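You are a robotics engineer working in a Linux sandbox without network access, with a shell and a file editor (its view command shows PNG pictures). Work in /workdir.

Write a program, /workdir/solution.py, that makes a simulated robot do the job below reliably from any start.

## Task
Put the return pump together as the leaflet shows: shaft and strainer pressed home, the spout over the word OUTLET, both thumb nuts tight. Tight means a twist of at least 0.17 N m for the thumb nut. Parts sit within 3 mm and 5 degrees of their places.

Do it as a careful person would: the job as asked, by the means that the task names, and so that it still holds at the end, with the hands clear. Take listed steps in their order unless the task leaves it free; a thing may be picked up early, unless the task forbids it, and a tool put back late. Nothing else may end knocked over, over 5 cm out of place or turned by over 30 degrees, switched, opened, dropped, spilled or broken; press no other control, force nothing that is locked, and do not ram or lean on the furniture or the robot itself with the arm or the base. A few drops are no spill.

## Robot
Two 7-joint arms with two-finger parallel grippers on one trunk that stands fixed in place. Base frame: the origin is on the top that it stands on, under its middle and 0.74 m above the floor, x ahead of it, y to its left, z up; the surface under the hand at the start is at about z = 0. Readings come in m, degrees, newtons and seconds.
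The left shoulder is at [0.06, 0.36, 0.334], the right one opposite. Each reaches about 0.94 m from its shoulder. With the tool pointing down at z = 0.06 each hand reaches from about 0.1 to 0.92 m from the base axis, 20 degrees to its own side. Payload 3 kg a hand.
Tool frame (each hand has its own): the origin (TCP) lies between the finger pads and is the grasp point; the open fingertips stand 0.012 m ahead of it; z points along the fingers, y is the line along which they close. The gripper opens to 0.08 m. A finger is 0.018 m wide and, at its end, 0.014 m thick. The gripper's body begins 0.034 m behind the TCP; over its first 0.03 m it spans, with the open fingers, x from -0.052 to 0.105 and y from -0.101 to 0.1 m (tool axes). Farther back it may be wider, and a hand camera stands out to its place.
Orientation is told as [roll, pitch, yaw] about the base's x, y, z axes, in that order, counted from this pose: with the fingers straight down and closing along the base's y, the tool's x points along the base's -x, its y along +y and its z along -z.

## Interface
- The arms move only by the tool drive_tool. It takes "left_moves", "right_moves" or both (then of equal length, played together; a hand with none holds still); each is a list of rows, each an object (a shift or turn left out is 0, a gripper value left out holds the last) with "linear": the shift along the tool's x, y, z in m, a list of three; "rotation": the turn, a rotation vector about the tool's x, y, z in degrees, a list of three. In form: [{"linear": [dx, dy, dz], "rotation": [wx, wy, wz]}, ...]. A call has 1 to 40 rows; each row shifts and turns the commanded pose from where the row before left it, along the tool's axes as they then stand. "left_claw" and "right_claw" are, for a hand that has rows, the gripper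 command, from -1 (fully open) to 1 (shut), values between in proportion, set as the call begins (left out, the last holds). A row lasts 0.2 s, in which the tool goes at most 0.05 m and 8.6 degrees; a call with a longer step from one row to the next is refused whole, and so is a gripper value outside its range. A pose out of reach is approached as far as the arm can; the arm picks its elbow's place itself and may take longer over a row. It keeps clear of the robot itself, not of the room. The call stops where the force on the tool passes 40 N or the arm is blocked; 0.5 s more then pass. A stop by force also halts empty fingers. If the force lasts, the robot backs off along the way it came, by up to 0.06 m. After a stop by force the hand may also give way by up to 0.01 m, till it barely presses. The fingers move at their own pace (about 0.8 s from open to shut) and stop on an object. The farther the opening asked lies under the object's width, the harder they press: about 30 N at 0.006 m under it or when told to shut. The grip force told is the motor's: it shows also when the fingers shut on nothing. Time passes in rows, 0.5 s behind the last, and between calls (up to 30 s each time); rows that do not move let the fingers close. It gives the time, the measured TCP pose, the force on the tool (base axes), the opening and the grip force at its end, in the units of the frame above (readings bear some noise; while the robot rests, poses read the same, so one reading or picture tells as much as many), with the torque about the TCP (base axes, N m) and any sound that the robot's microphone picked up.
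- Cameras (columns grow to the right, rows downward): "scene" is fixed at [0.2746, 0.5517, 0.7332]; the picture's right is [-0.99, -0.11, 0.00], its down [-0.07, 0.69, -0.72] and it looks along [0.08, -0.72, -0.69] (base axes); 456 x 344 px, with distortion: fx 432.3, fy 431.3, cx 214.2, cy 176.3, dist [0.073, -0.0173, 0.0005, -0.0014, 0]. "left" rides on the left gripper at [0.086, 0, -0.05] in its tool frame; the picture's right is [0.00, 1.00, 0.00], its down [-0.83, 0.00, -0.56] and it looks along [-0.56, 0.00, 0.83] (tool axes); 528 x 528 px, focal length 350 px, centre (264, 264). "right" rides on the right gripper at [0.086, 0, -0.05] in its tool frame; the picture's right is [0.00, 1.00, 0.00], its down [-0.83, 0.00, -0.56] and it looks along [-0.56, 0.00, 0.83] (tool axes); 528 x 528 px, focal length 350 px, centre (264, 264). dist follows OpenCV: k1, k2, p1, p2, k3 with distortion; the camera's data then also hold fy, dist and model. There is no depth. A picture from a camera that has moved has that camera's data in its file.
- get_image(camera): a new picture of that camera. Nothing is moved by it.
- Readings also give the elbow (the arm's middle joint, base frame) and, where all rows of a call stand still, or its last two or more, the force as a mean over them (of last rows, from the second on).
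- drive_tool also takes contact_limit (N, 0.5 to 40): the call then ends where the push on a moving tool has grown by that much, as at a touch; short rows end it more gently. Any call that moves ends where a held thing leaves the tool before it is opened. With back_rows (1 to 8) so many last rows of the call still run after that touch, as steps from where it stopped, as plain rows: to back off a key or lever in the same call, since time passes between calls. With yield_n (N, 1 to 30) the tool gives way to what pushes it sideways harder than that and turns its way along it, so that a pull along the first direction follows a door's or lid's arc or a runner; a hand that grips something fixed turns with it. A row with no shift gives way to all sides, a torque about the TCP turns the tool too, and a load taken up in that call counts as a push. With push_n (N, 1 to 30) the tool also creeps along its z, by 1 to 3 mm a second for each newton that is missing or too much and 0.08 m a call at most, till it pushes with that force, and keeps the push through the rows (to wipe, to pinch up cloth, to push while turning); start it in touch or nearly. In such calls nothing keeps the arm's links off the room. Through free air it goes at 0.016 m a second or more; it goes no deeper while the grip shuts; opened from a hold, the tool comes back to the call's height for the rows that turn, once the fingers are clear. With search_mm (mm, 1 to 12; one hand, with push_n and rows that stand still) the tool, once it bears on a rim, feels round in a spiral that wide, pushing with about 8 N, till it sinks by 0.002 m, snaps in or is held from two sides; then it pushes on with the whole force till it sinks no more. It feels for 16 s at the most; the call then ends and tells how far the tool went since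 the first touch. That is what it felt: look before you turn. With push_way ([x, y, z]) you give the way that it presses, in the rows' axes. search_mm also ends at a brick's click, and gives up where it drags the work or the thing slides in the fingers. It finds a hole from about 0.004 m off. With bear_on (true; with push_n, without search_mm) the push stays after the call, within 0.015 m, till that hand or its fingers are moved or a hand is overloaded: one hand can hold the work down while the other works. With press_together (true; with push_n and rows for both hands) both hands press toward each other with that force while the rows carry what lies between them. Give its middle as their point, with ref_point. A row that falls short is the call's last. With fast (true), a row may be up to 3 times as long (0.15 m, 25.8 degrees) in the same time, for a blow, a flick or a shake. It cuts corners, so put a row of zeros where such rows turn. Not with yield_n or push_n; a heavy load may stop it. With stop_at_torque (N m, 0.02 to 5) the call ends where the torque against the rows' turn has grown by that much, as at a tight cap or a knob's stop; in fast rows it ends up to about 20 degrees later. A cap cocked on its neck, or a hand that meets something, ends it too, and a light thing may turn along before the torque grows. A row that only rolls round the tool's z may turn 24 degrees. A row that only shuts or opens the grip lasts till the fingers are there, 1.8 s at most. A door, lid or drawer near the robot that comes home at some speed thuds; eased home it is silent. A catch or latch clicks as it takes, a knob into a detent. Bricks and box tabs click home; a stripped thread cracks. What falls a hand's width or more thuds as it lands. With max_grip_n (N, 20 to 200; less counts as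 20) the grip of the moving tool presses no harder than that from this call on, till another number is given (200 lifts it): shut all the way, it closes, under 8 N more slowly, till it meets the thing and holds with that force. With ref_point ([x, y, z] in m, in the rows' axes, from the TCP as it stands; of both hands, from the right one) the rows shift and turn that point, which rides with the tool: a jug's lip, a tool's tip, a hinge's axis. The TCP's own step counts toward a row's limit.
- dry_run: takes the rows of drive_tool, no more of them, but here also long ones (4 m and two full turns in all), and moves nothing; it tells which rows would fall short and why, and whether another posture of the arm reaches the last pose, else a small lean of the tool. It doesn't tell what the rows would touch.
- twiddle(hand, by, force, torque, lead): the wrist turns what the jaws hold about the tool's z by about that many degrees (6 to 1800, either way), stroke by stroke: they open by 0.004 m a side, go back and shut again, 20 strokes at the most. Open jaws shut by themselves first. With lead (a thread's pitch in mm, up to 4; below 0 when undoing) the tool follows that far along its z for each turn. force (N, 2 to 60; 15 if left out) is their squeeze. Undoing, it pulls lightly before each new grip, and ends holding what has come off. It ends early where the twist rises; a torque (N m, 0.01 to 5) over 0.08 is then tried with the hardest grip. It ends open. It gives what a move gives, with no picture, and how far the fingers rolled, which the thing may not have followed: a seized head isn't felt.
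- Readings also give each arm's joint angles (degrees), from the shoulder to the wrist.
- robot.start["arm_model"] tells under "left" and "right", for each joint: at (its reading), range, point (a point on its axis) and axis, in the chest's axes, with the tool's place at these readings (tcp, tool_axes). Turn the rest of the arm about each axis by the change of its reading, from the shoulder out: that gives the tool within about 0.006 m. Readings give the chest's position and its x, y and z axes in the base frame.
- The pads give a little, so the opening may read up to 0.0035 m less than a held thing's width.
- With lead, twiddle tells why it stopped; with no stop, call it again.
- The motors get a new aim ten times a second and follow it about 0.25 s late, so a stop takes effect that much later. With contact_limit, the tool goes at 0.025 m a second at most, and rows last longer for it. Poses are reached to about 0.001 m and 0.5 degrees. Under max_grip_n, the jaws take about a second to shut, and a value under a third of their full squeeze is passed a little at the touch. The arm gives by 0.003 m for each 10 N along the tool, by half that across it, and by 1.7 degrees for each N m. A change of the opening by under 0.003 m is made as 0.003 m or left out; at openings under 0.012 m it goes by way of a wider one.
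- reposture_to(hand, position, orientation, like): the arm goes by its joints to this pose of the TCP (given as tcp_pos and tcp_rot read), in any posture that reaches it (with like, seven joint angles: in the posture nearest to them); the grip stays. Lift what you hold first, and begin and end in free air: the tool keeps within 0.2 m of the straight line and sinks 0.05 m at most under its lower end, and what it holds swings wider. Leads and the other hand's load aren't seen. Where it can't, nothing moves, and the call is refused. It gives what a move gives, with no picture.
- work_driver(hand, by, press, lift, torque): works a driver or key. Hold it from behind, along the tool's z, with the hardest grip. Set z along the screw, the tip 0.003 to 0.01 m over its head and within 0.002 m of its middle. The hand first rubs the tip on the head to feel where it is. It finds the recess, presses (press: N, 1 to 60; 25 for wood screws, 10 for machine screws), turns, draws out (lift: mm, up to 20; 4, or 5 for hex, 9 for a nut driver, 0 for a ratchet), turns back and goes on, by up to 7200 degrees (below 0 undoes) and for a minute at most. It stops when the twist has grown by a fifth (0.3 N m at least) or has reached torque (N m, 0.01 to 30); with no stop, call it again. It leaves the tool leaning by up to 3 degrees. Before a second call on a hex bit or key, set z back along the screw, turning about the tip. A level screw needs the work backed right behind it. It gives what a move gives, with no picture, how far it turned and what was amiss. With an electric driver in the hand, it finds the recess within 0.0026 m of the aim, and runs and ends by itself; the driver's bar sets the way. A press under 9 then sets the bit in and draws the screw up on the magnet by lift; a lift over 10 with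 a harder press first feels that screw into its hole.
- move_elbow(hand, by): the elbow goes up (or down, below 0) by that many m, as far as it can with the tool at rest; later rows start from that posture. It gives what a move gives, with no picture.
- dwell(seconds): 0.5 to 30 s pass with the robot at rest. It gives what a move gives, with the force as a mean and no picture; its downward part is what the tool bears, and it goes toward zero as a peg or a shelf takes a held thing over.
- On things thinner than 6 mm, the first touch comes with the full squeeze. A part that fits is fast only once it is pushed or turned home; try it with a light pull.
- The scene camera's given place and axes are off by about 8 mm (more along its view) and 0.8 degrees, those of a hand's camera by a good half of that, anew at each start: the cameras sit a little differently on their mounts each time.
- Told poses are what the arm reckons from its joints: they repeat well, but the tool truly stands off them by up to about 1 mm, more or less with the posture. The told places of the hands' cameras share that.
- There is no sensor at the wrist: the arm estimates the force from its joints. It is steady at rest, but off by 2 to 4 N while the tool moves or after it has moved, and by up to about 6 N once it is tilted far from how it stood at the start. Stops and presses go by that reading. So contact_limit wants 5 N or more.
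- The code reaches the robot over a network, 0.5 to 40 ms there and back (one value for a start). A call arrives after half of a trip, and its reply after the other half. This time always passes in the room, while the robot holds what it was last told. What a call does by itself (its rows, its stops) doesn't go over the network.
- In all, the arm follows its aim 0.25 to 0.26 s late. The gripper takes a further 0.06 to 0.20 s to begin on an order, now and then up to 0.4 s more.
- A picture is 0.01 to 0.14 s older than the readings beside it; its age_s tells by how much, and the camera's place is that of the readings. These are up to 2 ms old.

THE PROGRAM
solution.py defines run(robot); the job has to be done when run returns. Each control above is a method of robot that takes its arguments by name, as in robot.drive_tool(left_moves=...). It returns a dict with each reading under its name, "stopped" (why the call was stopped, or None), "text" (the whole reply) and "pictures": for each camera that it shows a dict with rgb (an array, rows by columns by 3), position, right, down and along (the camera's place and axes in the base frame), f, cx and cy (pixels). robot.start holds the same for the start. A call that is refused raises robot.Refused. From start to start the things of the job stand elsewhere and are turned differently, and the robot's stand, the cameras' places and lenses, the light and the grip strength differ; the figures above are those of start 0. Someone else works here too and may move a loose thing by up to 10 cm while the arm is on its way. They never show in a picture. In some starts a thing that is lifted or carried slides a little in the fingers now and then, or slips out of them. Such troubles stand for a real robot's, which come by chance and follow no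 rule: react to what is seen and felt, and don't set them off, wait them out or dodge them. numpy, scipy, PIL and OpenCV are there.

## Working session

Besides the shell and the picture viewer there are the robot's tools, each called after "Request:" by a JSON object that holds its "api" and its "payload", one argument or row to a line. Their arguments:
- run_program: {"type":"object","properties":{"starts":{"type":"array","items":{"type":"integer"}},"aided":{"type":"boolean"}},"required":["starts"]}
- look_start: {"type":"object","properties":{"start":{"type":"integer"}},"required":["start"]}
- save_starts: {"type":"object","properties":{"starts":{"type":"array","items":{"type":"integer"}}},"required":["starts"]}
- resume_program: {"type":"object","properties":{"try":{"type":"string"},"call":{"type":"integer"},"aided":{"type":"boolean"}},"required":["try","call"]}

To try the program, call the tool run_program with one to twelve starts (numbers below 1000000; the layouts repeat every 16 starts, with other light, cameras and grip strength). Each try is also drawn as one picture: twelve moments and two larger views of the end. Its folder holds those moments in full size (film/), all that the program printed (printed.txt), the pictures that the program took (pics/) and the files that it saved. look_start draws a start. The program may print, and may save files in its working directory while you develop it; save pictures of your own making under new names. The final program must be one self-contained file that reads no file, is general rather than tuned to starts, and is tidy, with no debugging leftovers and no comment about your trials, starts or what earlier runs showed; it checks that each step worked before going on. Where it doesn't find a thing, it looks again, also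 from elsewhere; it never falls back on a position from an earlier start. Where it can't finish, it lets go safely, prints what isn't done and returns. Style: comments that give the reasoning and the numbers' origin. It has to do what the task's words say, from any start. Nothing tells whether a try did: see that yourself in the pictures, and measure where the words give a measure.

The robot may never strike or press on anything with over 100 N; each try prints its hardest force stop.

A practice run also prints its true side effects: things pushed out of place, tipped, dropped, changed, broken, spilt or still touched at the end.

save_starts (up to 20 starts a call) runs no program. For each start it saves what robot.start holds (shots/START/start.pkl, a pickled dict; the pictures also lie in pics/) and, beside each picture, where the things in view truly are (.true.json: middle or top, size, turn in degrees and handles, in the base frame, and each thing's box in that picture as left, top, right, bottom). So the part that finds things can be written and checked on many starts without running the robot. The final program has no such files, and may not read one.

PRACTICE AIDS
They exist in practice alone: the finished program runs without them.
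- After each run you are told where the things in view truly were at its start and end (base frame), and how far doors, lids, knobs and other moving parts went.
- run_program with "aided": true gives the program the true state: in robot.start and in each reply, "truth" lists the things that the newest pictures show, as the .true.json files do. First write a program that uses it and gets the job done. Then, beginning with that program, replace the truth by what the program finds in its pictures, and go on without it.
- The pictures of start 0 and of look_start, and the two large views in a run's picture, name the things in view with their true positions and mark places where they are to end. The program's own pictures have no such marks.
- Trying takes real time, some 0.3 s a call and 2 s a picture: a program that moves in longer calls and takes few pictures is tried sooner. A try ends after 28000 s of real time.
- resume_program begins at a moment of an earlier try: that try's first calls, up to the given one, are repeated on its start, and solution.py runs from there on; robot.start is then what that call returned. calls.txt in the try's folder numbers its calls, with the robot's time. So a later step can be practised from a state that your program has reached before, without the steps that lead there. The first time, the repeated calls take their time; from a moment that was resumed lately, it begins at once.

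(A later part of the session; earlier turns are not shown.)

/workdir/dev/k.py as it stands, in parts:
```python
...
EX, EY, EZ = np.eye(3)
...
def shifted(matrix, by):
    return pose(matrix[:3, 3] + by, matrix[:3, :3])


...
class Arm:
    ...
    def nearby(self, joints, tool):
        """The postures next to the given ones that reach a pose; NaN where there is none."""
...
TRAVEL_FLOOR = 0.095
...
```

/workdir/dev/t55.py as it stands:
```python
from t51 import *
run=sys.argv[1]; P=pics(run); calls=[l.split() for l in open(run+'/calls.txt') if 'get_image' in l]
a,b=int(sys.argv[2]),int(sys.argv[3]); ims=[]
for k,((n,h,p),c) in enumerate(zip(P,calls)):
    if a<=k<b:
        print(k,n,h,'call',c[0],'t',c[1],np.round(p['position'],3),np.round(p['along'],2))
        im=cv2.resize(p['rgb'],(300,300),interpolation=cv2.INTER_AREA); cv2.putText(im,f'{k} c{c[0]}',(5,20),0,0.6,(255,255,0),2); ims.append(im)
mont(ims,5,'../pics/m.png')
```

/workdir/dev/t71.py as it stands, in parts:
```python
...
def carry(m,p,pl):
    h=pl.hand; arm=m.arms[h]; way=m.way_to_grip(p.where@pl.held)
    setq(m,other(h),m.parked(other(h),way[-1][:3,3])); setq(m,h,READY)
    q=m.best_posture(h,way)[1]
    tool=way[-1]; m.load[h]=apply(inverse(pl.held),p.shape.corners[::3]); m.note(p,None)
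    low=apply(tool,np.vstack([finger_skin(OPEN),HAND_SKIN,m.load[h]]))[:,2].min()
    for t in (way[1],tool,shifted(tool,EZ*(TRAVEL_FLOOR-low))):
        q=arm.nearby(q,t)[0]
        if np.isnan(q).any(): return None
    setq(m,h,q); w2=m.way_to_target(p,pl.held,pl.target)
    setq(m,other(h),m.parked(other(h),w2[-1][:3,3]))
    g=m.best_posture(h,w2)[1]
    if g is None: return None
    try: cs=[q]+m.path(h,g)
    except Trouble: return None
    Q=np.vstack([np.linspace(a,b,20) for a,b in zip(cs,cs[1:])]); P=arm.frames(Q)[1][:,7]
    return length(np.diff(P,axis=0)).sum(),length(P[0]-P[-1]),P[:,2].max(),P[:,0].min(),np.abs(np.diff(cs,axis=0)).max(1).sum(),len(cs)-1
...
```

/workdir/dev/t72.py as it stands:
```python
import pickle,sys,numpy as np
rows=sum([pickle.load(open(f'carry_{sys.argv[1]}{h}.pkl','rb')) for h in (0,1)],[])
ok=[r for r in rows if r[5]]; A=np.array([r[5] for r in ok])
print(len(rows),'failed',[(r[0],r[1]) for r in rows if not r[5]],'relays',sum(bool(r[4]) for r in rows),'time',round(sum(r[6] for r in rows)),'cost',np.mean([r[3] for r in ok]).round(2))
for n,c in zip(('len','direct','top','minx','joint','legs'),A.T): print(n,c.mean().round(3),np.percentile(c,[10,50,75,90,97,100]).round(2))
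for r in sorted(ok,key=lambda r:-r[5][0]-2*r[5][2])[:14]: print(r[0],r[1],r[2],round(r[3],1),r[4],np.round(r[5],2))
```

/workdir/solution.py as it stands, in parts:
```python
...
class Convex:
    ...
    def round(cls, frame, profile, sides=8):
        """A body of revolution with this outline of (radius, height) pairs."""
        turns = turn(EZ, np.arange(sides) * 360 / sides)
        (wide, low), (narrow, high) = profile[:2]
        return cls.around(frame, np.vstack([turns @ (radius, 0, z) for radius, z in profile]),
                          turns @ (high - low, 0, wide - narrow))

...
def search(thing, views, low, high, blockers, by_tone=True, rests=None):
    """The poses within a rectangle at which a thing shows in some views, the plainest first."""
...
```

```bash
cd /workdir/dev && python - <<'E'
s=open('t71.py').read()
s=s.replace("""    q=arm.nearby(arm.nearby(arm.nearby(q,way[1]),tool),shifted(tool,EZ*(TRAVEL_FLOOR-low)))[0]
    if np.isnan(q).any(): return None
""","""    for t in (way[1],tool,shifted(tool,EZ*(TRAVEL_FLOOR-low))):
        q=arm.nearby(q,t)[0]
        if np.isnan(q).any(): return None
""")
open('t71.py','w').write(s)
E
(timeout 500 python t71.py 1 a); python t72.py a
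```

```text
112 failed [(10, 4), (1, 4)] relays 31 time 662 cost 2.78
len 0.309 [0.15 0.29 0.41 0.49 0.64 0.86]
direct 0.242 [0.08 0.24 0.31 0.41 0.47 0.5 ]
top 0.187 [0.12 0.19 0.21 0.21 0.3  0.46]
minx 0.226 [0.12 0.24 0.29 0.29 0.34 0.43]
joint 95.448 [ 42.1   81.8  136.02 162.17 214.82 284.01]
legs 1.645 [1. 2. 2. 2. 2. 2.]
8 1 right 2.4 False [8.6000e-01 3.1000e-01 4.6000e-01 7.0000e-02 1.5892e+02 2.0000e+00]
11 4 right 8.8 True [7.5000e-01 1.3000e-01 4.1000e-01 1.9000e-01 2.5348e+02 2.0000e+00]
15 1 right 3.4 False [6.6000e-01 2.4000e-01 3.8000e-01 1.1000e-01 1.4014e+02 2.0000e+00]
12 4 left 4.7 True [  0.67   0.21   0.29   0.19 188.25   2.  ]
3 4 left 3.4 False [  0.57   0.44   0.31   0.29 160.4    1.  ]
13 3 left 2.0 False [ 0.53  0.48  0.23  0.27 80.43  1.  ]
3 2 left 11.1 True [  0.59   0.49   0.19   0.14 126.32   2.  ]
11 6 right 4.4 True [  0.55   0.23   0.2    0.22 120.04   2.  ]
5 6 left 2.5 False [ 0.48  0.3   0.23  0.28 92.99  2.  ]
4 0 right 1.8 False [ 0.52  0.39  0.21  0.12 56.69  2.  ]
15 6 right 1.9 False [  0.51   0.48   0.2    0.29 136.12   2.  ]
8 4 left 2.7 False [  0.36   0.25   0.28   0.29 136.89   2.  ]
6 0 left 2.7 False [4.8000e-01 4.0000e-01 2.1000e-01 8.0000e-02 1.0726e+02 1.0000e+00]
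12 3 right 2.1 False [ 0.54  0.5   0.18  0.25 78.61  2.  ]
```

```bash
cd /workdir && cmp solution.py runs/075_start200/solution.py && echo "same file as run 075"
```

```text
same file as run 075
```

Request:
{"api": "run_program", "payload": {
  "starts": [212,213],
  "aided": false
}}

```text
start 212: the program ran to its end; ended at 938 s after 699 calls; force stops 0; side effects: rp seal on the floor; picture: runs/076_start212/film.png
truly, at the start (base frame, m): impeller middle [0.221, 0.069, 0.033], turned -158.0 degrees; orange seal ring middle [0.128, 0.135, 0.021], turned -83.0 degrees; blue pump cover middle [0.144, -0.094, 0.021], turned 12.0 degrees; ceramic shaft middle [0.117, 0.227, 0.051], turned -83.0 degrees; thumb nut middle [0.203, -0.211, 0.013], turned 101.0 degrees; thumb nut middle [0.216, -0.279, 0.013], turned 35.0 degrees; intake strainer middle [0.35, -0.423, 0.018], turned 14.0 degrees; leaflet middle [0.65, -0.04, 0.133], turned -82.0 degrees
truly, at the end (base frame, m): impeller middle [0.29, -0.12, 0.073], turned 131.0 degrees; blue pump cover middle [0.144, -0.094, 0.021], turned 12.0 degrees; ceramic shaft middle [0.29, -0.12, 0.071], turned -32.0 degrees; thumb nut middle [0.203, -0.211, 0.013], turned 101.0 degrees; thumb nut middle [0.216, -0.279, 0.013], turned 35.0 degrees; intake strainer middle [0.35, -0.423, 0.018], turned 14.0 degrees
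seal ring: the right hand did not arrive: stopped in row 4 (right hand): the held thing left the tool; the commanded pose is now the measured one
seal ring: the seal ring was not found
seal ring: the seal ring was not found
seal ring: the seal ring was not found
seal ring: the seal ring was not found
seal ring: the seal ring was not found
seal ring: the seal ring was not found
seal ring: the seal ring was not found
seal ring: the seal ring was not found
seal ring: the seal ring was not found
seal ring: the seal ring was not found
Stopped: the seal ring could not be fitted
Not done: seal ring not fitted, cover not fitted, first thumb nut not fitted, second thumb nut not fitted, strainer not fitted, first thumb nut not tight, second thumb nut not tight

start 213: the program ran to its end; ended at 1249 s after 837 calls; force stops 0; side effects: none; picture: runs/076_start213/film.png
truly, at the start (base frame, m): impeller middle [0.353, 0.256, 0.033], turned 103.0 degrees; orange seal ring middle [0.215, 0.32, 0.021], turned -85.0 degrees; blue pump cover middle [0.437, -0.024, 0.021], turned -79.0 degrees; ceramic shaft middle [0.207, 0.413, 0.051], turned -85.0 degrees; thumb nut middle [0.168, 0.04, 0.013], turned 136.0 degrees; thumb nut middle [0.36, -0.229, 0.013], turned 160.0 degrees; intake strainer middle [0.281, -0.266, 0.018], turned 120.0 degrees; leaflet middle [0.62, -0.053, 0.133], turned -93.0 degrees
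truly, at the end (base frame, m): blue pump cover middle [0.275, 0.03, 0.109], turned -90.0 degrees; thumb nut middle [0.29, 0.076, 0.111], turned 56.0 degrees; thumb nut middle [0.29, -0.016, 0.111], turned -116.0 degrees; intake strainer middle [0.291, 0.03, 0.138], turned 30.0 degrees; leaflet middle [0.62, -0.053, 0.133], turned -93.0 degrees; pump parts holder middle [0.212, 0.355, 0.014], turned -85.0 degrees
The pump is assembled.
```

```bash
cd /workdir/dev
python - <<'E'
import glob,re,numpy as np
rows=[]
for f in sorted(glob.glob('../runs/0*/log.txt')):
    sol=open(f.replace('log.txt','solution.py')).read() if glob.glob(f.replace('log.txt','solution.py')) else ''
    L=open(f).read().split('\n')
    for i,l in enumerate(L):
        if 'left the tool' in l and re.search(r'!\s+\w*\s*(left|right) \[',l):
            p=np.array(re.search(r'\[([^\]]*)\]',l).group(1).split(),float)
            name=None
            for l2 in L[i:i+5]:
                m=re.search(r'TROUBLE(\(rec\))? (first thumb nut|second thumb nut|seal ring|\w+)',l2)
                if m: name=m.group(2); break
            true=None
            for l2 in L[i+1:i+200]:
                if 'TAKE' in l2: break
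                m=re.search(r'(INSPECT|suspect|refit).* est \[([^\]]*)\].*true-est \[([^\]]*)\] tilt (\S+)',l2)
                if m and (m.group(1)=='suspect' or (name and name in l2)):
                    true=np.array(m.group(2).split(),float)+np.array(m.group(3).split(),float); tl=m.group(4)
                    if m.group(1)=='refit': break
            rows.append((name and name.split()[-1],f[8:20],p,true,tl if true is not None else None))
for r in sorted(rows,key=lambda r:(str(r[0]),r[2][2])):
    print(r[0],r[1],r[2].round(),None if r[3] is None else (int(np.hypot(*(r[3]-r[2])[:2])),int(r[3][2]),r[4]))
E
python t55.py ../runs/076_start212 28 43 | cut -c1-90
```

```text
None 070_start115 [376. -28.  40.] (17, 11, '77')
None 059_start46/ [ 376. -214.   50.] (58, 11, '78')
cover 055_start26/ [ 358. -260.   86.] None
cover 059_start38/ [209.  -3.  87.] None
cover 073_start123 [  46. -151.   89.] None
cover 048_start4/l [144. -80.  89.] None
cover 059_start47/ [418. 186. 133.] None
cover 070_start109 [ 267. -292.  136.] None
impeller 043_start14/ [ 215. -104.  133.] None
impeller 044_start2/l [206. 318. 138.] None
impeller 044_start13/ [259. 356. 148.] None
impeller 048_start1/l [512. 170. 151.] (100, 16, '82')
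impeller 044_start15/ [167. 213. 173.] (16, 33, '0')
impeller 048_start1/l [366. 185. 188.] (42, 16, '82')
nut 059_start45/ [418.  64.  61.] None
nut 070_start112 [ 346. -616.   73.] None
nut 073_start125 [324.  -0.  79.] (77, 11, '77')
nut 044_start15/ [327. 257.  79.] None
nut 043_start2/l [128. -46. 101.] None
nut 070_start119 [168.  90. 104.] None
nut 045_start2/l [ 199. -150.  110.] None
nut 059_start46/ [ 206. -200.  114.] (75, 11, '77')
nut 073_start125 [295.   0. 116.] (9, 11, '77')
nut 070_start109 [227. -14. 116.] (27, 11, '78')
nut 073_start129 [ 317. -345.  117.] (129, 11, '77')
nut 070_start114 [ 223. -124.  120.] (159, 18, '180')
nut 073_start123 [221.  35. 122.] (149, 11, '77')
nut 059_start47/ [184. -21. 130.] (41, 18, '180')
nut 073_start125 [223.  -6. 136.] (175, 11, '77')
nut 045_start0/l [ 285. -363.  141.] (169, 11, '77')
nut 059_start51/ [309. -91. 143.] (195, 11, '78')
nut 070_start112 [ 327. -403.  145.] (150, 11, '77')
nut 059_start51/ [359.  71. 190.] (150, 18, '180')
nut 070_start112 [ 438. -428.  214.] (206, 11, '77')
nut 055_start26/ [ 547. -351.  246.] (177, 11, '77')
nut 070_start115 [337.  96. 330.] (197, 11, '77')
ring 074_start135 [379. 342. 107.] None
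ring 048_start4/l [133. 110. 109.] None
ring 070_start116 [225.  34. 131.] (12, 2, '0')
ring 048_start3/l [339. 429. 163.] (22, 2, '180')
shaft 051_start13/ [302. 499.  38.] None
shaft 049_start7/l [ 361. -214.  142.] (615, 51, '5')
shaft 049_start9/l [284. -57. 145.] (44, 61, '8')
strainer 074_start135 [293. -57. 113.] None
strainer 073_start129 [ 216. -220.  113.] None
strainer 074_start136 [ 348. -129.  118.] None
strainer 044_start13/ [378. -76. 121.] (272, 21, '90')
strainer 073_start125 [298.  -1. 149.] (220, 18, '90')
strainer 070_start114 [334.  92. 165.] (123, 22, '180')
strainer 070_start115 [ 242. -234.  168.] (173, 18, '90')
strainer 059_start51/ [ 219. -204.  170.] (132, 22, '180')
strainer 059_start46/ [ 354. -165.  188.] (205, 18, '90')
28 248 right call 214 t 361.1 [0.078 0.1   0.156] [ 0.33  0.04 -0.94]
29 260 right call 226 t 377.3 [ 0.279 -0.141  0.367] [-0.    0.26 -0.97]
30 264 right call 229 t 379.6 [ 0.28  -0.145  0.283] [-0.    0.34 -0.94]
31 269 right call 234 t 385.6 [ 0.452 -0.042  0.246] [-0.57 -0.   -0.82]
32 275 left call 240 t 395.1 [0.185 0.586 0.52 ] [-0.  0. -1.]
33 278 left call 243 t 397.6 [0.304 0.346 0.52 ] [-0.  0. -1.]
34 283 left call 247 t 402.4 [ 0.271 -0.005  0.458] [ 0.4   0.24 -0.88]
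35 286 left call 250 t 404.9 [0.322 0.068 0.52 ] [-0.  0. -1.]
36 292 right call 256 t 415.7 [ 0.184 -0.653  0.52 ] [-0.  0. -1.]
37 295 right call 259 t 418.5 [ 0.304 -0.413  0.521] [-0.  0. -1.]
38 300 right call 263 t 422.5 [ 0.272 -0.061  0.46 ] [ 0.4  -0.24 -0.88]
39 303 right call 266 t 424.8 [ 0.324 -0.133  0.521] [ 0.  0. -1.]
40 309 right call 272 t 432.7 [0.259 0.087 0.503] [-0.26 -0.   -0.96]
41 312 right call 275 t 435.7 [ 0.365 -0.092  0.367] [-0.23  0.13 -0.97]
42 315 right call 278 t 438.2 [ 0.331 -0.131  0.283] [-0.17  0.29 -0.94]
```

View /workdir/pics/m.png

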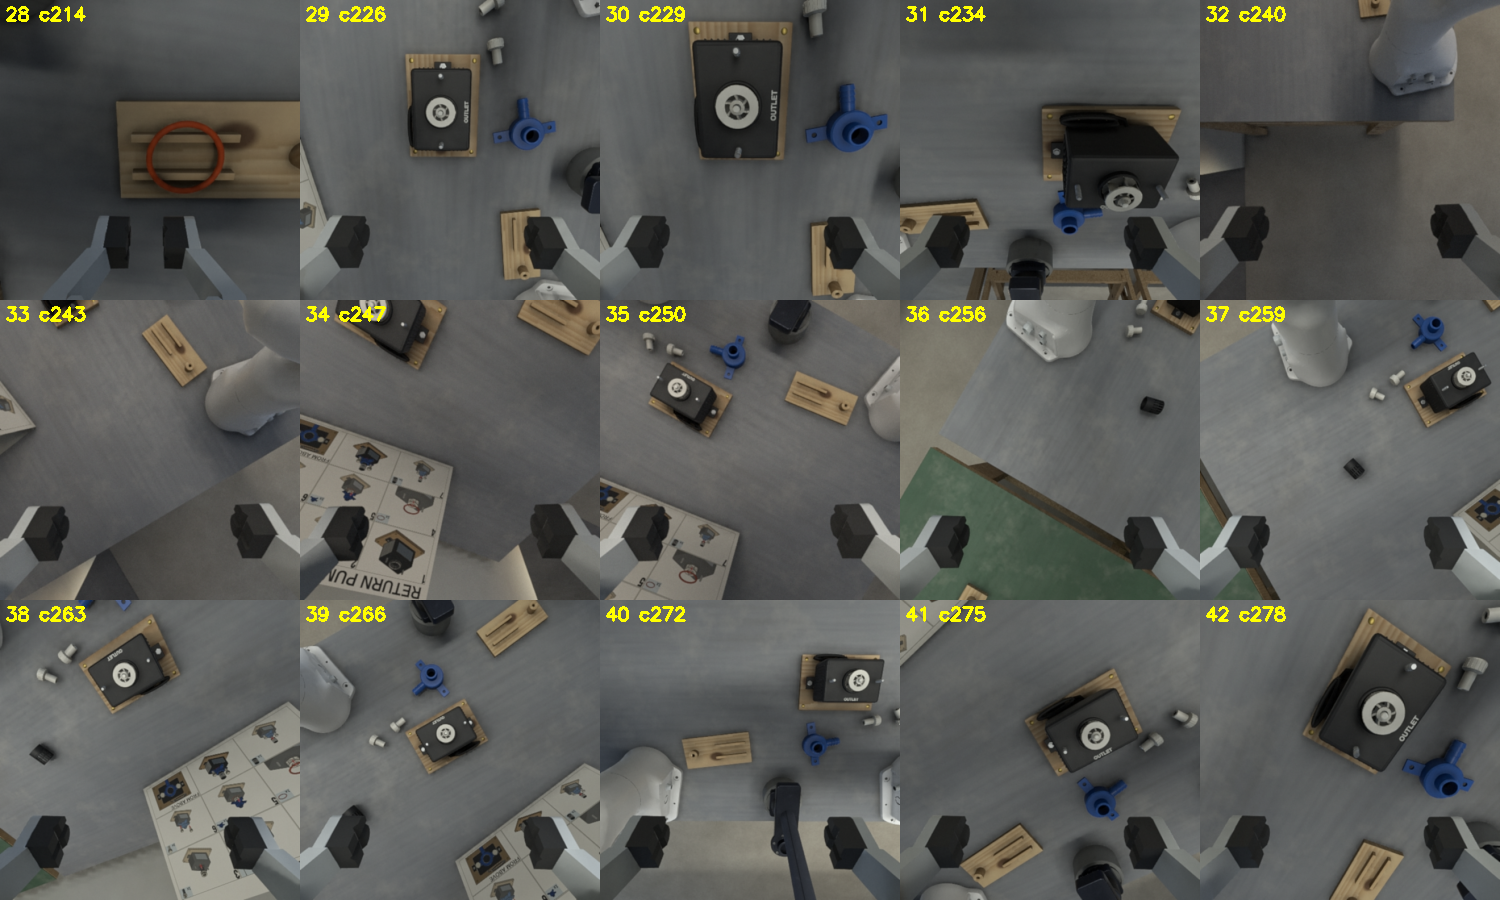

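```bash
cd /workdir/dev && cat > t73.py <<'E'
import glob,re,sys,numpy as np
rows=[]
vec=lambda s:np.array(s.split(),float)
for f in sorted(glob.glob('../runs/0*/log.txt')):
    if f[8:11]<sys.argv[1]: continue
    L=open(f).read().split('\n')
    for i,l in enumerate(L):
        if 'left the tool' in l and re.search(r'!\s+\w*\s*(left|right) \[',l):
            p=vec(re.search(r'\[([^\]]*)\]',l).group(1)); row=re.search(r'row (\d+)',l).group(1)
            pl=[x for x in L[:i] if ' PLAN ' in x][-1]
            name=re.search(r'PLAN ([a-z ]+) \[',pl).group(1).split()[-1]; a=vec(re.search(r'\[([^\]]*)\]',pl).group(1))
            true=None
            for l2 in L[i+1:i+200]:
                if 'TAKE' in l2: break
                m=re.search(r'(INSPECT|suspect|refit).* est \[([^\]]*)\].*true-est \[([^\]]*)\] tilt (\S+)',l2)
                if m and (m.group(1)=='suspect' or name in l2): true=vec(m.group(2))+vec(m.group(3)); tl=m.group(4)
                if ' PLAN ' in l2 and true is None: true=vec(re.search(r'\[([^\]]*)\]',l2).group(1)); tl='?'
            if true is None: rows.append((name,f[8:20],p[2],'lost')); continue
            d=(p-a)[:2]; u=np.clip((true-a)[:2]@d/(d@d),0,1)
            rows.append((name,f[8:20],p[2],f'carried {np.hypot(*d):.0f} at {u:.2f} off line {np.hypot(*((true-a)[:2]-u*d)):.0f} from stop {np.hypot(*(true-p)[:2]):.0f} tilt {tl} row {row}'))
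for r in sorted(rows,key=lambda r:(r[0],r[2])): print(r[0],r[1],round(r[2]),r[3])
E
python t73.py 040; sed -n 214,226p ../runs/076_start212/calls.txt | tr '\n' ';'; echo; sed -n 960,977p ../runs/075_start205/calls.txt | tr '\n' ';'
```

```text
cover 055_start26/ 86 lost
cover 059_start38/ 87 lost
cover 073_start123 89 lost
cover 048_start4/l 89 lost
cover 059_start47/ 133 lost
cover 070_start109 136 lost
impeller 043_start14/ 133 lost
impeller 044_start2/l 138 lost
impeller 044_start13/ 148 lost
impeller 048_start1/l 151 carried 88 at 0.00 off line 22 from stop 101 tilt 82 row 4
impeller 044_start15/ 173 carried 61 at 0.73 off line 1 from stop 16 tilt 0 row 6
impeller 048_start1/l 188 carried 78 at 1.00 off line 42 from stop 42 tilt 82 row 8
nut 070_start115 40 carried 319 at 1.00 off line 17 from stop 17 tilt 77 row 10
nut 059_start46/ 50 carried 165 at 0.66 off line 19 from stop 59 tilt 78 row 5
nut 059_start45/ 61 lost
nut 070_start112 73 lost
nut 073_start125 79 carried 267 at 1.00 off line 77 from stop 77 tilt 77 row 4
nut 044_start15/ 79 lost
nut 043_start2/l 101 lost
nut 070_start119 104 lost
nut 045_start2/l 110 lost
nut 059_start46/ 114 carried 82 at 0.33 off line 52 from stop 76 tilt 77 row 5
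nut 073_start125 116 carried 36 at 0.77 off line 5 from stop 10 tilt 77 row 3
nut 070_start109 116 carried 191 at 0.86 off line 9 from stop 28 tilt 78 row 6
nut 073_start129 117 carried 70 at 1.00 off line 129 from stop 129 tilt 77 row 5
nut 070_start114 120 carried 27 at 0.00 off line 152 from stop 159 tilt 180 row 4
nut 073_start123 122 carried 25 at 0.00 off line 143 from stop 149 tilt 77 row 3
nut 059_start47/ 130 carried 161 at 1.00 off line 41 from stop 41 tilt 180 row 6
nut 073_start125 136 carried 25 at 0.00 off line 167 from stop 175 tilt 77 row 3
nut 045_start0/l 141 carried 99 at 1.00 off line 170 from stop 170 tilt 77 row 8
nut 059_start51/ 143 carried 65 at 1.00 off line 196 from stop 196 tilt 78 row 4
nut 070_start112 145 carried 94 at 1.00 off line 150 from stop 150 tilt 77 row 8
nut 059_start51/ 190 carried 263 at 0.44 off line 30 from stop 151 tilt 180 row 7
nut 070_start112 214 carried 57 at 0.00 off line 166 from stop 207 tilt 77 row 12
nut 055_start26/ 246 carried 313 at 1.00 off line 178 from stop 178 tilt 77 row 9
nut 070_start115 330 carried 288 at 1.00 off line 197 from stop 197 tilt 77 row 6
ring 074_start135 107 lost
ring 048_start4/l 109 lost
ring 070_start116 131 carried 140 at 1.00 off line 13 from stop 13 tilt 0 row 7
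ring 048_start3/l 163 carried 103 at 0.83 off line 14 from stop 22 tilt 180 row 9
shaft 051_start13/ 38 lost
shaft 049_start7/l 142 carried 525 at 0.00 off line 105 from stop 616 tilt 5 row 23
shaft 049_start9/l 145 carried 38 at 1.00 off line 43 from stop 43 tilt 9 row 7
strainer 074_start135 113 lost
strainer 073_start129 113 lost
strainer 074_start136 118 lost
strainer 044_start13/ 121 carried 35 at 1.00 off line 272 from stop 272 tilt 90 row 3
strainer 073_start125 149 carried 135 at 1.00 off line 221 from stop 221 tilt 90 row 6
strainer 070_start114 165 carried 121 at 0.23 off line 81 from stop 123 tilt 180 row 4
strainer 070_start115 168 carried 54 at 0.19 off line 168 from stop 174 tilt 90 row 4
strainer 059_start51/ 170 carried 52 at 0.00 off line 91 from stop 132 tilt 180 row 7
strainer 059_start46/ 188 carried 184 at 0.00 off line 24 from stop 205 tilt 90 row 8
214 361.1 s get_image;215 365.9 s drive_tool;216 367.0 s drive_tool;217 368.1 s drive_tool;218 368.2 s dry_run;219 370.9 s drive_tool;220 370.9 s dry_run;221 373.0 s drive_tool;222 373.0 s dry_run;223 374.1 s drive_tool;224 376.0 s reposture_to;225 377.3 s drive_tool;226 377.3 s get_image;
960 1449.7 s dry_run;961 1451.0 s drive_tool;962 1451.0 s get_image;963 1455.8 s drive_tool;964 1456.9 s drive_tool;965 1458.1 s drive_tool;966 1458.1 s dry_run;967 1460.4 s drive_tool;968 1461.0 s dry_run;969 1463.3 s drive_tool;970 1464.6 s reposture_to;971 1464.6 s dry_run;972 1465.9 s drive_tool;973 1467.8 s reposture_to;974 1469.1 s reposture_to;975 1470.6 s drive_tool;976 1470.6 s get_image;977 1474.6 s reposture_to;
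```

```bash
cd /workdir/dev && cat ed.py && sed -n 1,28p ../src/b_arm.py && grep -n "TRAVEL_FLOOR\|TRAVEL_MARGIN\|way_cost\|self.costs" ../src/*.py | cut -c1-150 && sed -n 1,30p ../src/a_geom.py
```

```text
def sub(f,a,b):
    f='/workdir/src/'+f; s=open(f).read(); assert s.count(a)==1,(f,a,s.count(a)); open(f,'w').write(s.replace(a,b))
def cut(f,a,z,b):
    "replace from a up to (not including) z"
    f='/workdir/src/'+f; s=open(f).read(); assert s.count(a)==1,(f,a,s.count(a)); i=s.index(a); j=s.index(z,i+1) if z else len(s); open(f,'w').write(s[:i]+b+s[j:])
# ------------------------------------------------------------------ the arms
# Link lengths, read from the joint points in robot.start["arm_model"].
UPPER_ARM, FOREARM, ELBOW_OFFSET, WRIST_OFFSET, WRIST_TO_TCP = 0.316, 0.384, 0.0825, 0.088, 0.207

# Balls that cover the right arm: (link, centre in that link's frame, radius), sized from pictures of it
# and from how near dry_run lets the other arm come. Link 0 is the foot, with its origin at the shoulder;
# link 7 is the tool.
BALLS = [(0, (0, 0, -0.30), 0.085), (0, (-0.07, 0, -0.31), 0.095), (0, (0, 0, -0.23), 0.07),
         (0, (0, 0, -0.16), 0.065), (0, (0, 0, -0.09), 0.07),
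         (1, (0, -0.062, 0), 0.078), (1, (0, 0.062, 0), 0.078),
         (2, (0, 0, 0.09), 0.068), (2, (0, 0, 0.16), 0.062), (2, (0, 0, 0.23), 0.062),
         (3, (0, -0.05, 0), 0.062), (3, (0, 0.05, 0), 0.062),
         (5, (0, 0, -0.30), 0.062), (5, (0, 0, -0.23), 0.06), (5, (0, 0.02, -0.16), 0.055),
         (5, (0, 0.065, -0.11), 0.04), (5, (0, 0.075, -0.06), 0.042), (5, (0, 0.07, 0), 0.055),
         (6, (0, 0, 0), 0.055), (6, (-0.088, 0, -0.03), 0.055), (6, (-0.088, 0, 0.02), 0.052),
         (7, (0, 0, -0.135), 0.05), (7, (-0.04, 0.045, -0.12), 0.033), (7, (-0.04, -0.045, -0.12), 0.033),
         (7, (0, -0.07, -0.068), 0.04), (7, (0, -0.025, -0.068), 0.042),
         (7, (0, 0.025, -0.068), 0.042), (7, (0, 0.07, -0.068), 0.04),
         (7, (-0.036, 0, -0.058), 0.03), (7, (0.052, 0, -0.075), 0.018), (7, (0.092, 0, -0.056), 0.026),
         (7, (0, -0.035, -0.012), 0.026), (7, (0, 0.035, -0.012), 0.026)]
BALL_LINK = np.array([ball[0] for ball in BALLS])
BALL_CENTRE = np.array([ball[1] for ball in BALLS], float)
BALL_RADIUS = np.array([ball[2] for ball in BALLS])
BALL_IS_HAND = (BALL_LINK == 7) & (BALL_CENTRE[:, 2] > -0.1)


def box_skin(low, high, spacing):
    """Points on the faces of a box."""
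../src/c_move.py:18:TRAVEL_FLOOR = 0.095
../src/c_move.py:19:TRAVEL_MARGIN = 0.025
../src/c_move.py:116:        floor = TRAVEL_FLOOR - TRAVEL_MARGIN if travelling else 0.0
../src/c_move.py:159:            wanted = np.minimum(TRAVEL_MARGIN, (end_room - 0.003 + from_ends * 0.0006).min(1))
../src/c_move.py:166:        detours = detours[(arm.slack(detours) > 5) & (self.arm_room(hand, detours) > TRAVEL_MARGIN)]
../src/g_plan.py:89:        self.costs = {}  # of the ways weighed for the present choice
../src/g_plan.py:124:        return [shifted(stand_off, EZ * max(0.03, TRAVEL_FLOOR + 0.05 - stand_off[2, 3])), stand_off, tool]
../src/g_plan.py:129:        level = max([TRAVEL_FLOOR] + [piece.top + 0.028 for piece in self.pieces([part.name])
../src/g_plan.py:133:    def way_cost(self, hand, part, way, opening):
../src/g_plan.py:135:        if key not in self.costs:
../src/g_plan.py:138:            self.costs[key] = np.inf if room < 1.5 * MM else (
../src/g_plan.py:141:        return self.costs[key]
../src/g_plan.py:150:                cost += self.way_cost(taken.hand, part, way, taken.width + 0.008)
../src/g_plan.py:162:                taken.cost += self.way_cost(taken.hand, part, self.way_to_grip(where @ taken.held), taken.opening)
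../src/g_plan.py:201:        self.costs, options = {}, self.options(part, part.where)
../src/i_carry.py:73:            up = max(TRAVEL_FLOOR - lowest, start[2, 3] + rise - corner[2, 3], 0)
../src/i_carry.py:115:        self.costs, self.carried.cost = {}, 0.0
"""Put the return pump together as its leaflet shows.

The order is shaft, impeller, seal ring, cover, both thumb nuts, strainer. The hand cameras look over
the bench, and measured outlines of the things are fitted to the pictures. Each part is taken by the
hand that reaches it best, seen in that hand together with the pump, felt into its seat, and seen
there before the next one is begun. A part that has been moved, or has slipped, is looked for again.
"""
import collections
import copy
import itertools
import re

import cv2
import numpy as np
from scipy.spatial.transform import Rotation

HANDS = ("left", "right")
EX, EY, EZ = np.eye(3)
MM = 0.001


class Trouble(Exception):
    """A step did not work; the text says what was seen or felt."""


# ------------------------------------------------------------------ geometry
# Poses are 4 x 4 matrices in the base frame, lengths in m, angles in degrees.

POINTING_DOWN = np.diag([-1.0, 1.0, -1.0])  # the tool's axes at [0, 0, 0]
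```

```bash
cd /workdir/dev && cat ../src/k_screw.py && cat x8.py | cut -c1-200
```

```text
# ------------------------------------------------------------------ the thumb nuts
PITCH = 1.0 * MM  # from how far a nut sinks with each turn
# The fingers close across the line of the studs; rolled further than this they would meet the cover's intake.
SWING = 50
TIGHT = 0.17  # N m, as the task asks
HEAD_OPENING = 0.036


class Screwer(Fitter):
    def reach_nut(self, nut):
        """Bring open fingers down round a nut's head; gives the hand and its pose in the middle of a stroke."""
        options = []
        for hand, spin in itertools.product(HANDS, (0, 180)):
            held = grip(32 * MM, 0, spin)
            rolls = [nut.where @ held @ pose(axes=turn(EZ, roll)) for roll in (-SWING, 0, SWING, 0)]
            way = [shifted(rolls[-1], EZ * STAND_OFF)] + rolls
            options.append((self.best_posture(hand, way)[0] + 2 * self.misses(hand, way[-1]), hand, held, way))
        _, hand, held, way = min(options, key=lambda option: option[0])
        self.setbacks.append((hand, way[-1]))  # until the work on the nut is done
        self.go(hand, way)
        if not self.in_reach(hand, way[0], way[-1], *way[1:]):
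            raise Trouble("the arm cannot roll there")
        self.glide(hand, way[0], opening=HEAD_OPENING)
        tool = self.seen_body([self.picture(hand)]) @ inverse(self.body.where) @ nut.where @ held
        self.line(hand, shifted(tool, EZ * STAND_OFF), tool, step=4 * MM, contact_limit=TOUCH + 3)
        if apart(self.tool(hand), tool)[0] > 3 * MM:
            raise Trouble("the fingers met something beside it")
        return hand, tool

    def leave_nut(self, nut, hand, middle):
        self.glide(hand, middle)
        self.withdraw(hand, [nut.name], rise=STAND_OFF)
        self.setbacks.pop()

    def grip_nut(self, hand, middle):
        """Roll back with open fingers, and shut them for the next stroke."""
        self.glide(hand, middle @ pose(axes=turn(EZ, -SWING)))
        self.fingers(hand, 0)
        if not 0.02 < self.gap(hand) < 0.027:
            raise Trouble("it is not between the fingers")

    def roll(self, hand, degrees, step, **options):
        count = int(np.ceil(degrees / step))
        return self.drive(hand, [{"linear": [0, 0, 0], "rotation": [0, 0, degrees / count]}] * count, **options)

    def run_down(self, nut):
        """Spin a nut down its stud to just above the cover, which one nut alone would tip on its seal."""
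        hand, middle = self.reach_nut(nut)
        level, sinking = (inverse(self.body.where) @ nut.where)[2, 3], PITCH * 2 * SWING / 360
        for _ in range(round((level - nut.seated - 0.6 * MM) / sinking)):
            self.grip_nut(hand, middle)
            # A free nut stays well under this torque, even with the errors of a reading in motion.
            stopped = self.roll(hand, 2 * SWING, 20, stop_at_torque=0.4)["stopped"]
            self.fingers(hand, HEAD_OPENING)
            if not stopped:
                level, middle = level - sinking, shifted(middle, -EZ * sinking)
                self.note(nut, self.body.where @ nut.seat(level))
        self.leave_nut(nut, hand, middle)
        where, score = self.seen_on_pump(nut, [self.picture(hand)], nut.seat(level), [MM, MM, 2 * MM, 2, 2, 0])
        if score > PLAIN and where[2, 3] > nut.seated + 2.5 * MM:
            self.note(nut, self.body.where @ nut.seat(where[2, 3]))
            raise Trouble("it has not run down its stud")

    def felt_stroke(self, hand):
        """Roll through a stroke in ten steps, and give the mean twist: single readings scatter by 0.1 N m."""
        twists = []
        for _ in range(2 * SWING // 10):
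            if self.roll(hand, 10, 5)["stopped"]:
                raise Trouble("the fingers met something beside it")
            twists.append(-self.tool(hand)[:3, 2] @ self.now[hand + "_torque"])
        return np.mean(twists)

    def tighten(self, nut):
        """Turn a nut finger tight: until the pads slip round its head, which limits the twist to 0.2 to 0.45 N m."""
        hand, middle = self.reach_nut(nut)
        self.glide(hand, middle @ pose(axes=turn(EZ, -SWING)))
        idle = self.felt_stroke(hand)  # what joint friction alone reads in this posture
        hard_strokes = 0
        for _ in range(9):
            self.grip_nut(hand, middle)
            hard_strokes += self.felt_stroke(hand) - idle > TIGHT
            self.fingers(hand, HEAD_OPENING)
            if hard_strokes == 2:  # the second one rules out a chance reading
                self.note(nut, self.body.where @ nut.seat(nut.seated))
                return self.leave_nut(nut, hand, middle)
        raise Trouble("it does not come tight")

    def work_nut(self, work, nut):
        """Try some work on a nut up to three times, letting go in between; False if it never went through."""
        for _ in range(3):
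            try:
                work(nut)
                return True
            except Trouble as trouble:
                print(f"{nut.name}: {trouble}")
                self.hands_off()
        return False

    def hands_off(self):
        for hand in HANDS:
            if self.tool(hand)[2, 3] < 0.15 and not len(self.load[hand]):
                self.fingers(hand, max(self.gap(hand), HEAD_OPENING))
                self.withdraw(hand, rise=STAND_OFF)


class Drop(D):
    dropped=('shaft',); left=None; when=(6,20)
    def drive(s,hand,rows,opening=None,**o):
        if s.carried and s.carried.hand==hand and s.left is not None and not o and len(rows)>1:
            if s.left<len(rows)-1:
                k=max(1,s.left); s.left=None; s.dropped+=(s.cur,)
                super().drive(hand,rows[:k])
                super().drive(hand,rows[k:k+4],min(OPEN,max(0.0125,s.gap(hand)+0.007)))
                s.fingers(hand,0); s.aim[hand]=None; s.log('DROPPED',s.cur,mmv(s.tool(hand)[:3,3]))
                raise Trouble('test drop')
            s.left-=len(rows)
        return super().drive(hand,rows,opening,**o)
    def take(s,part,plan):
        s.cur=part.name; rng=np.random.default_rng(int(s.now['time']*100))
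        s.left=None if s.cur in s.dropped else int(rng.integers(*s.when))
        return super().take(part,plan)
    def take_aim(s,*a):
        s.left=None; return super().take_aim(*a)
def run(robot):
    m=Drop(robot)
    for work in (m.assemble,m.stand_back):
        try: work()
        except Exception as e: m.log(traceback.format_exc()); print('FAILED',repr(e))
    m.log('END',m.left_undone(),'cpu',round(time.process_time())); print(m.left_undone() or 'done'); m.dump()
```

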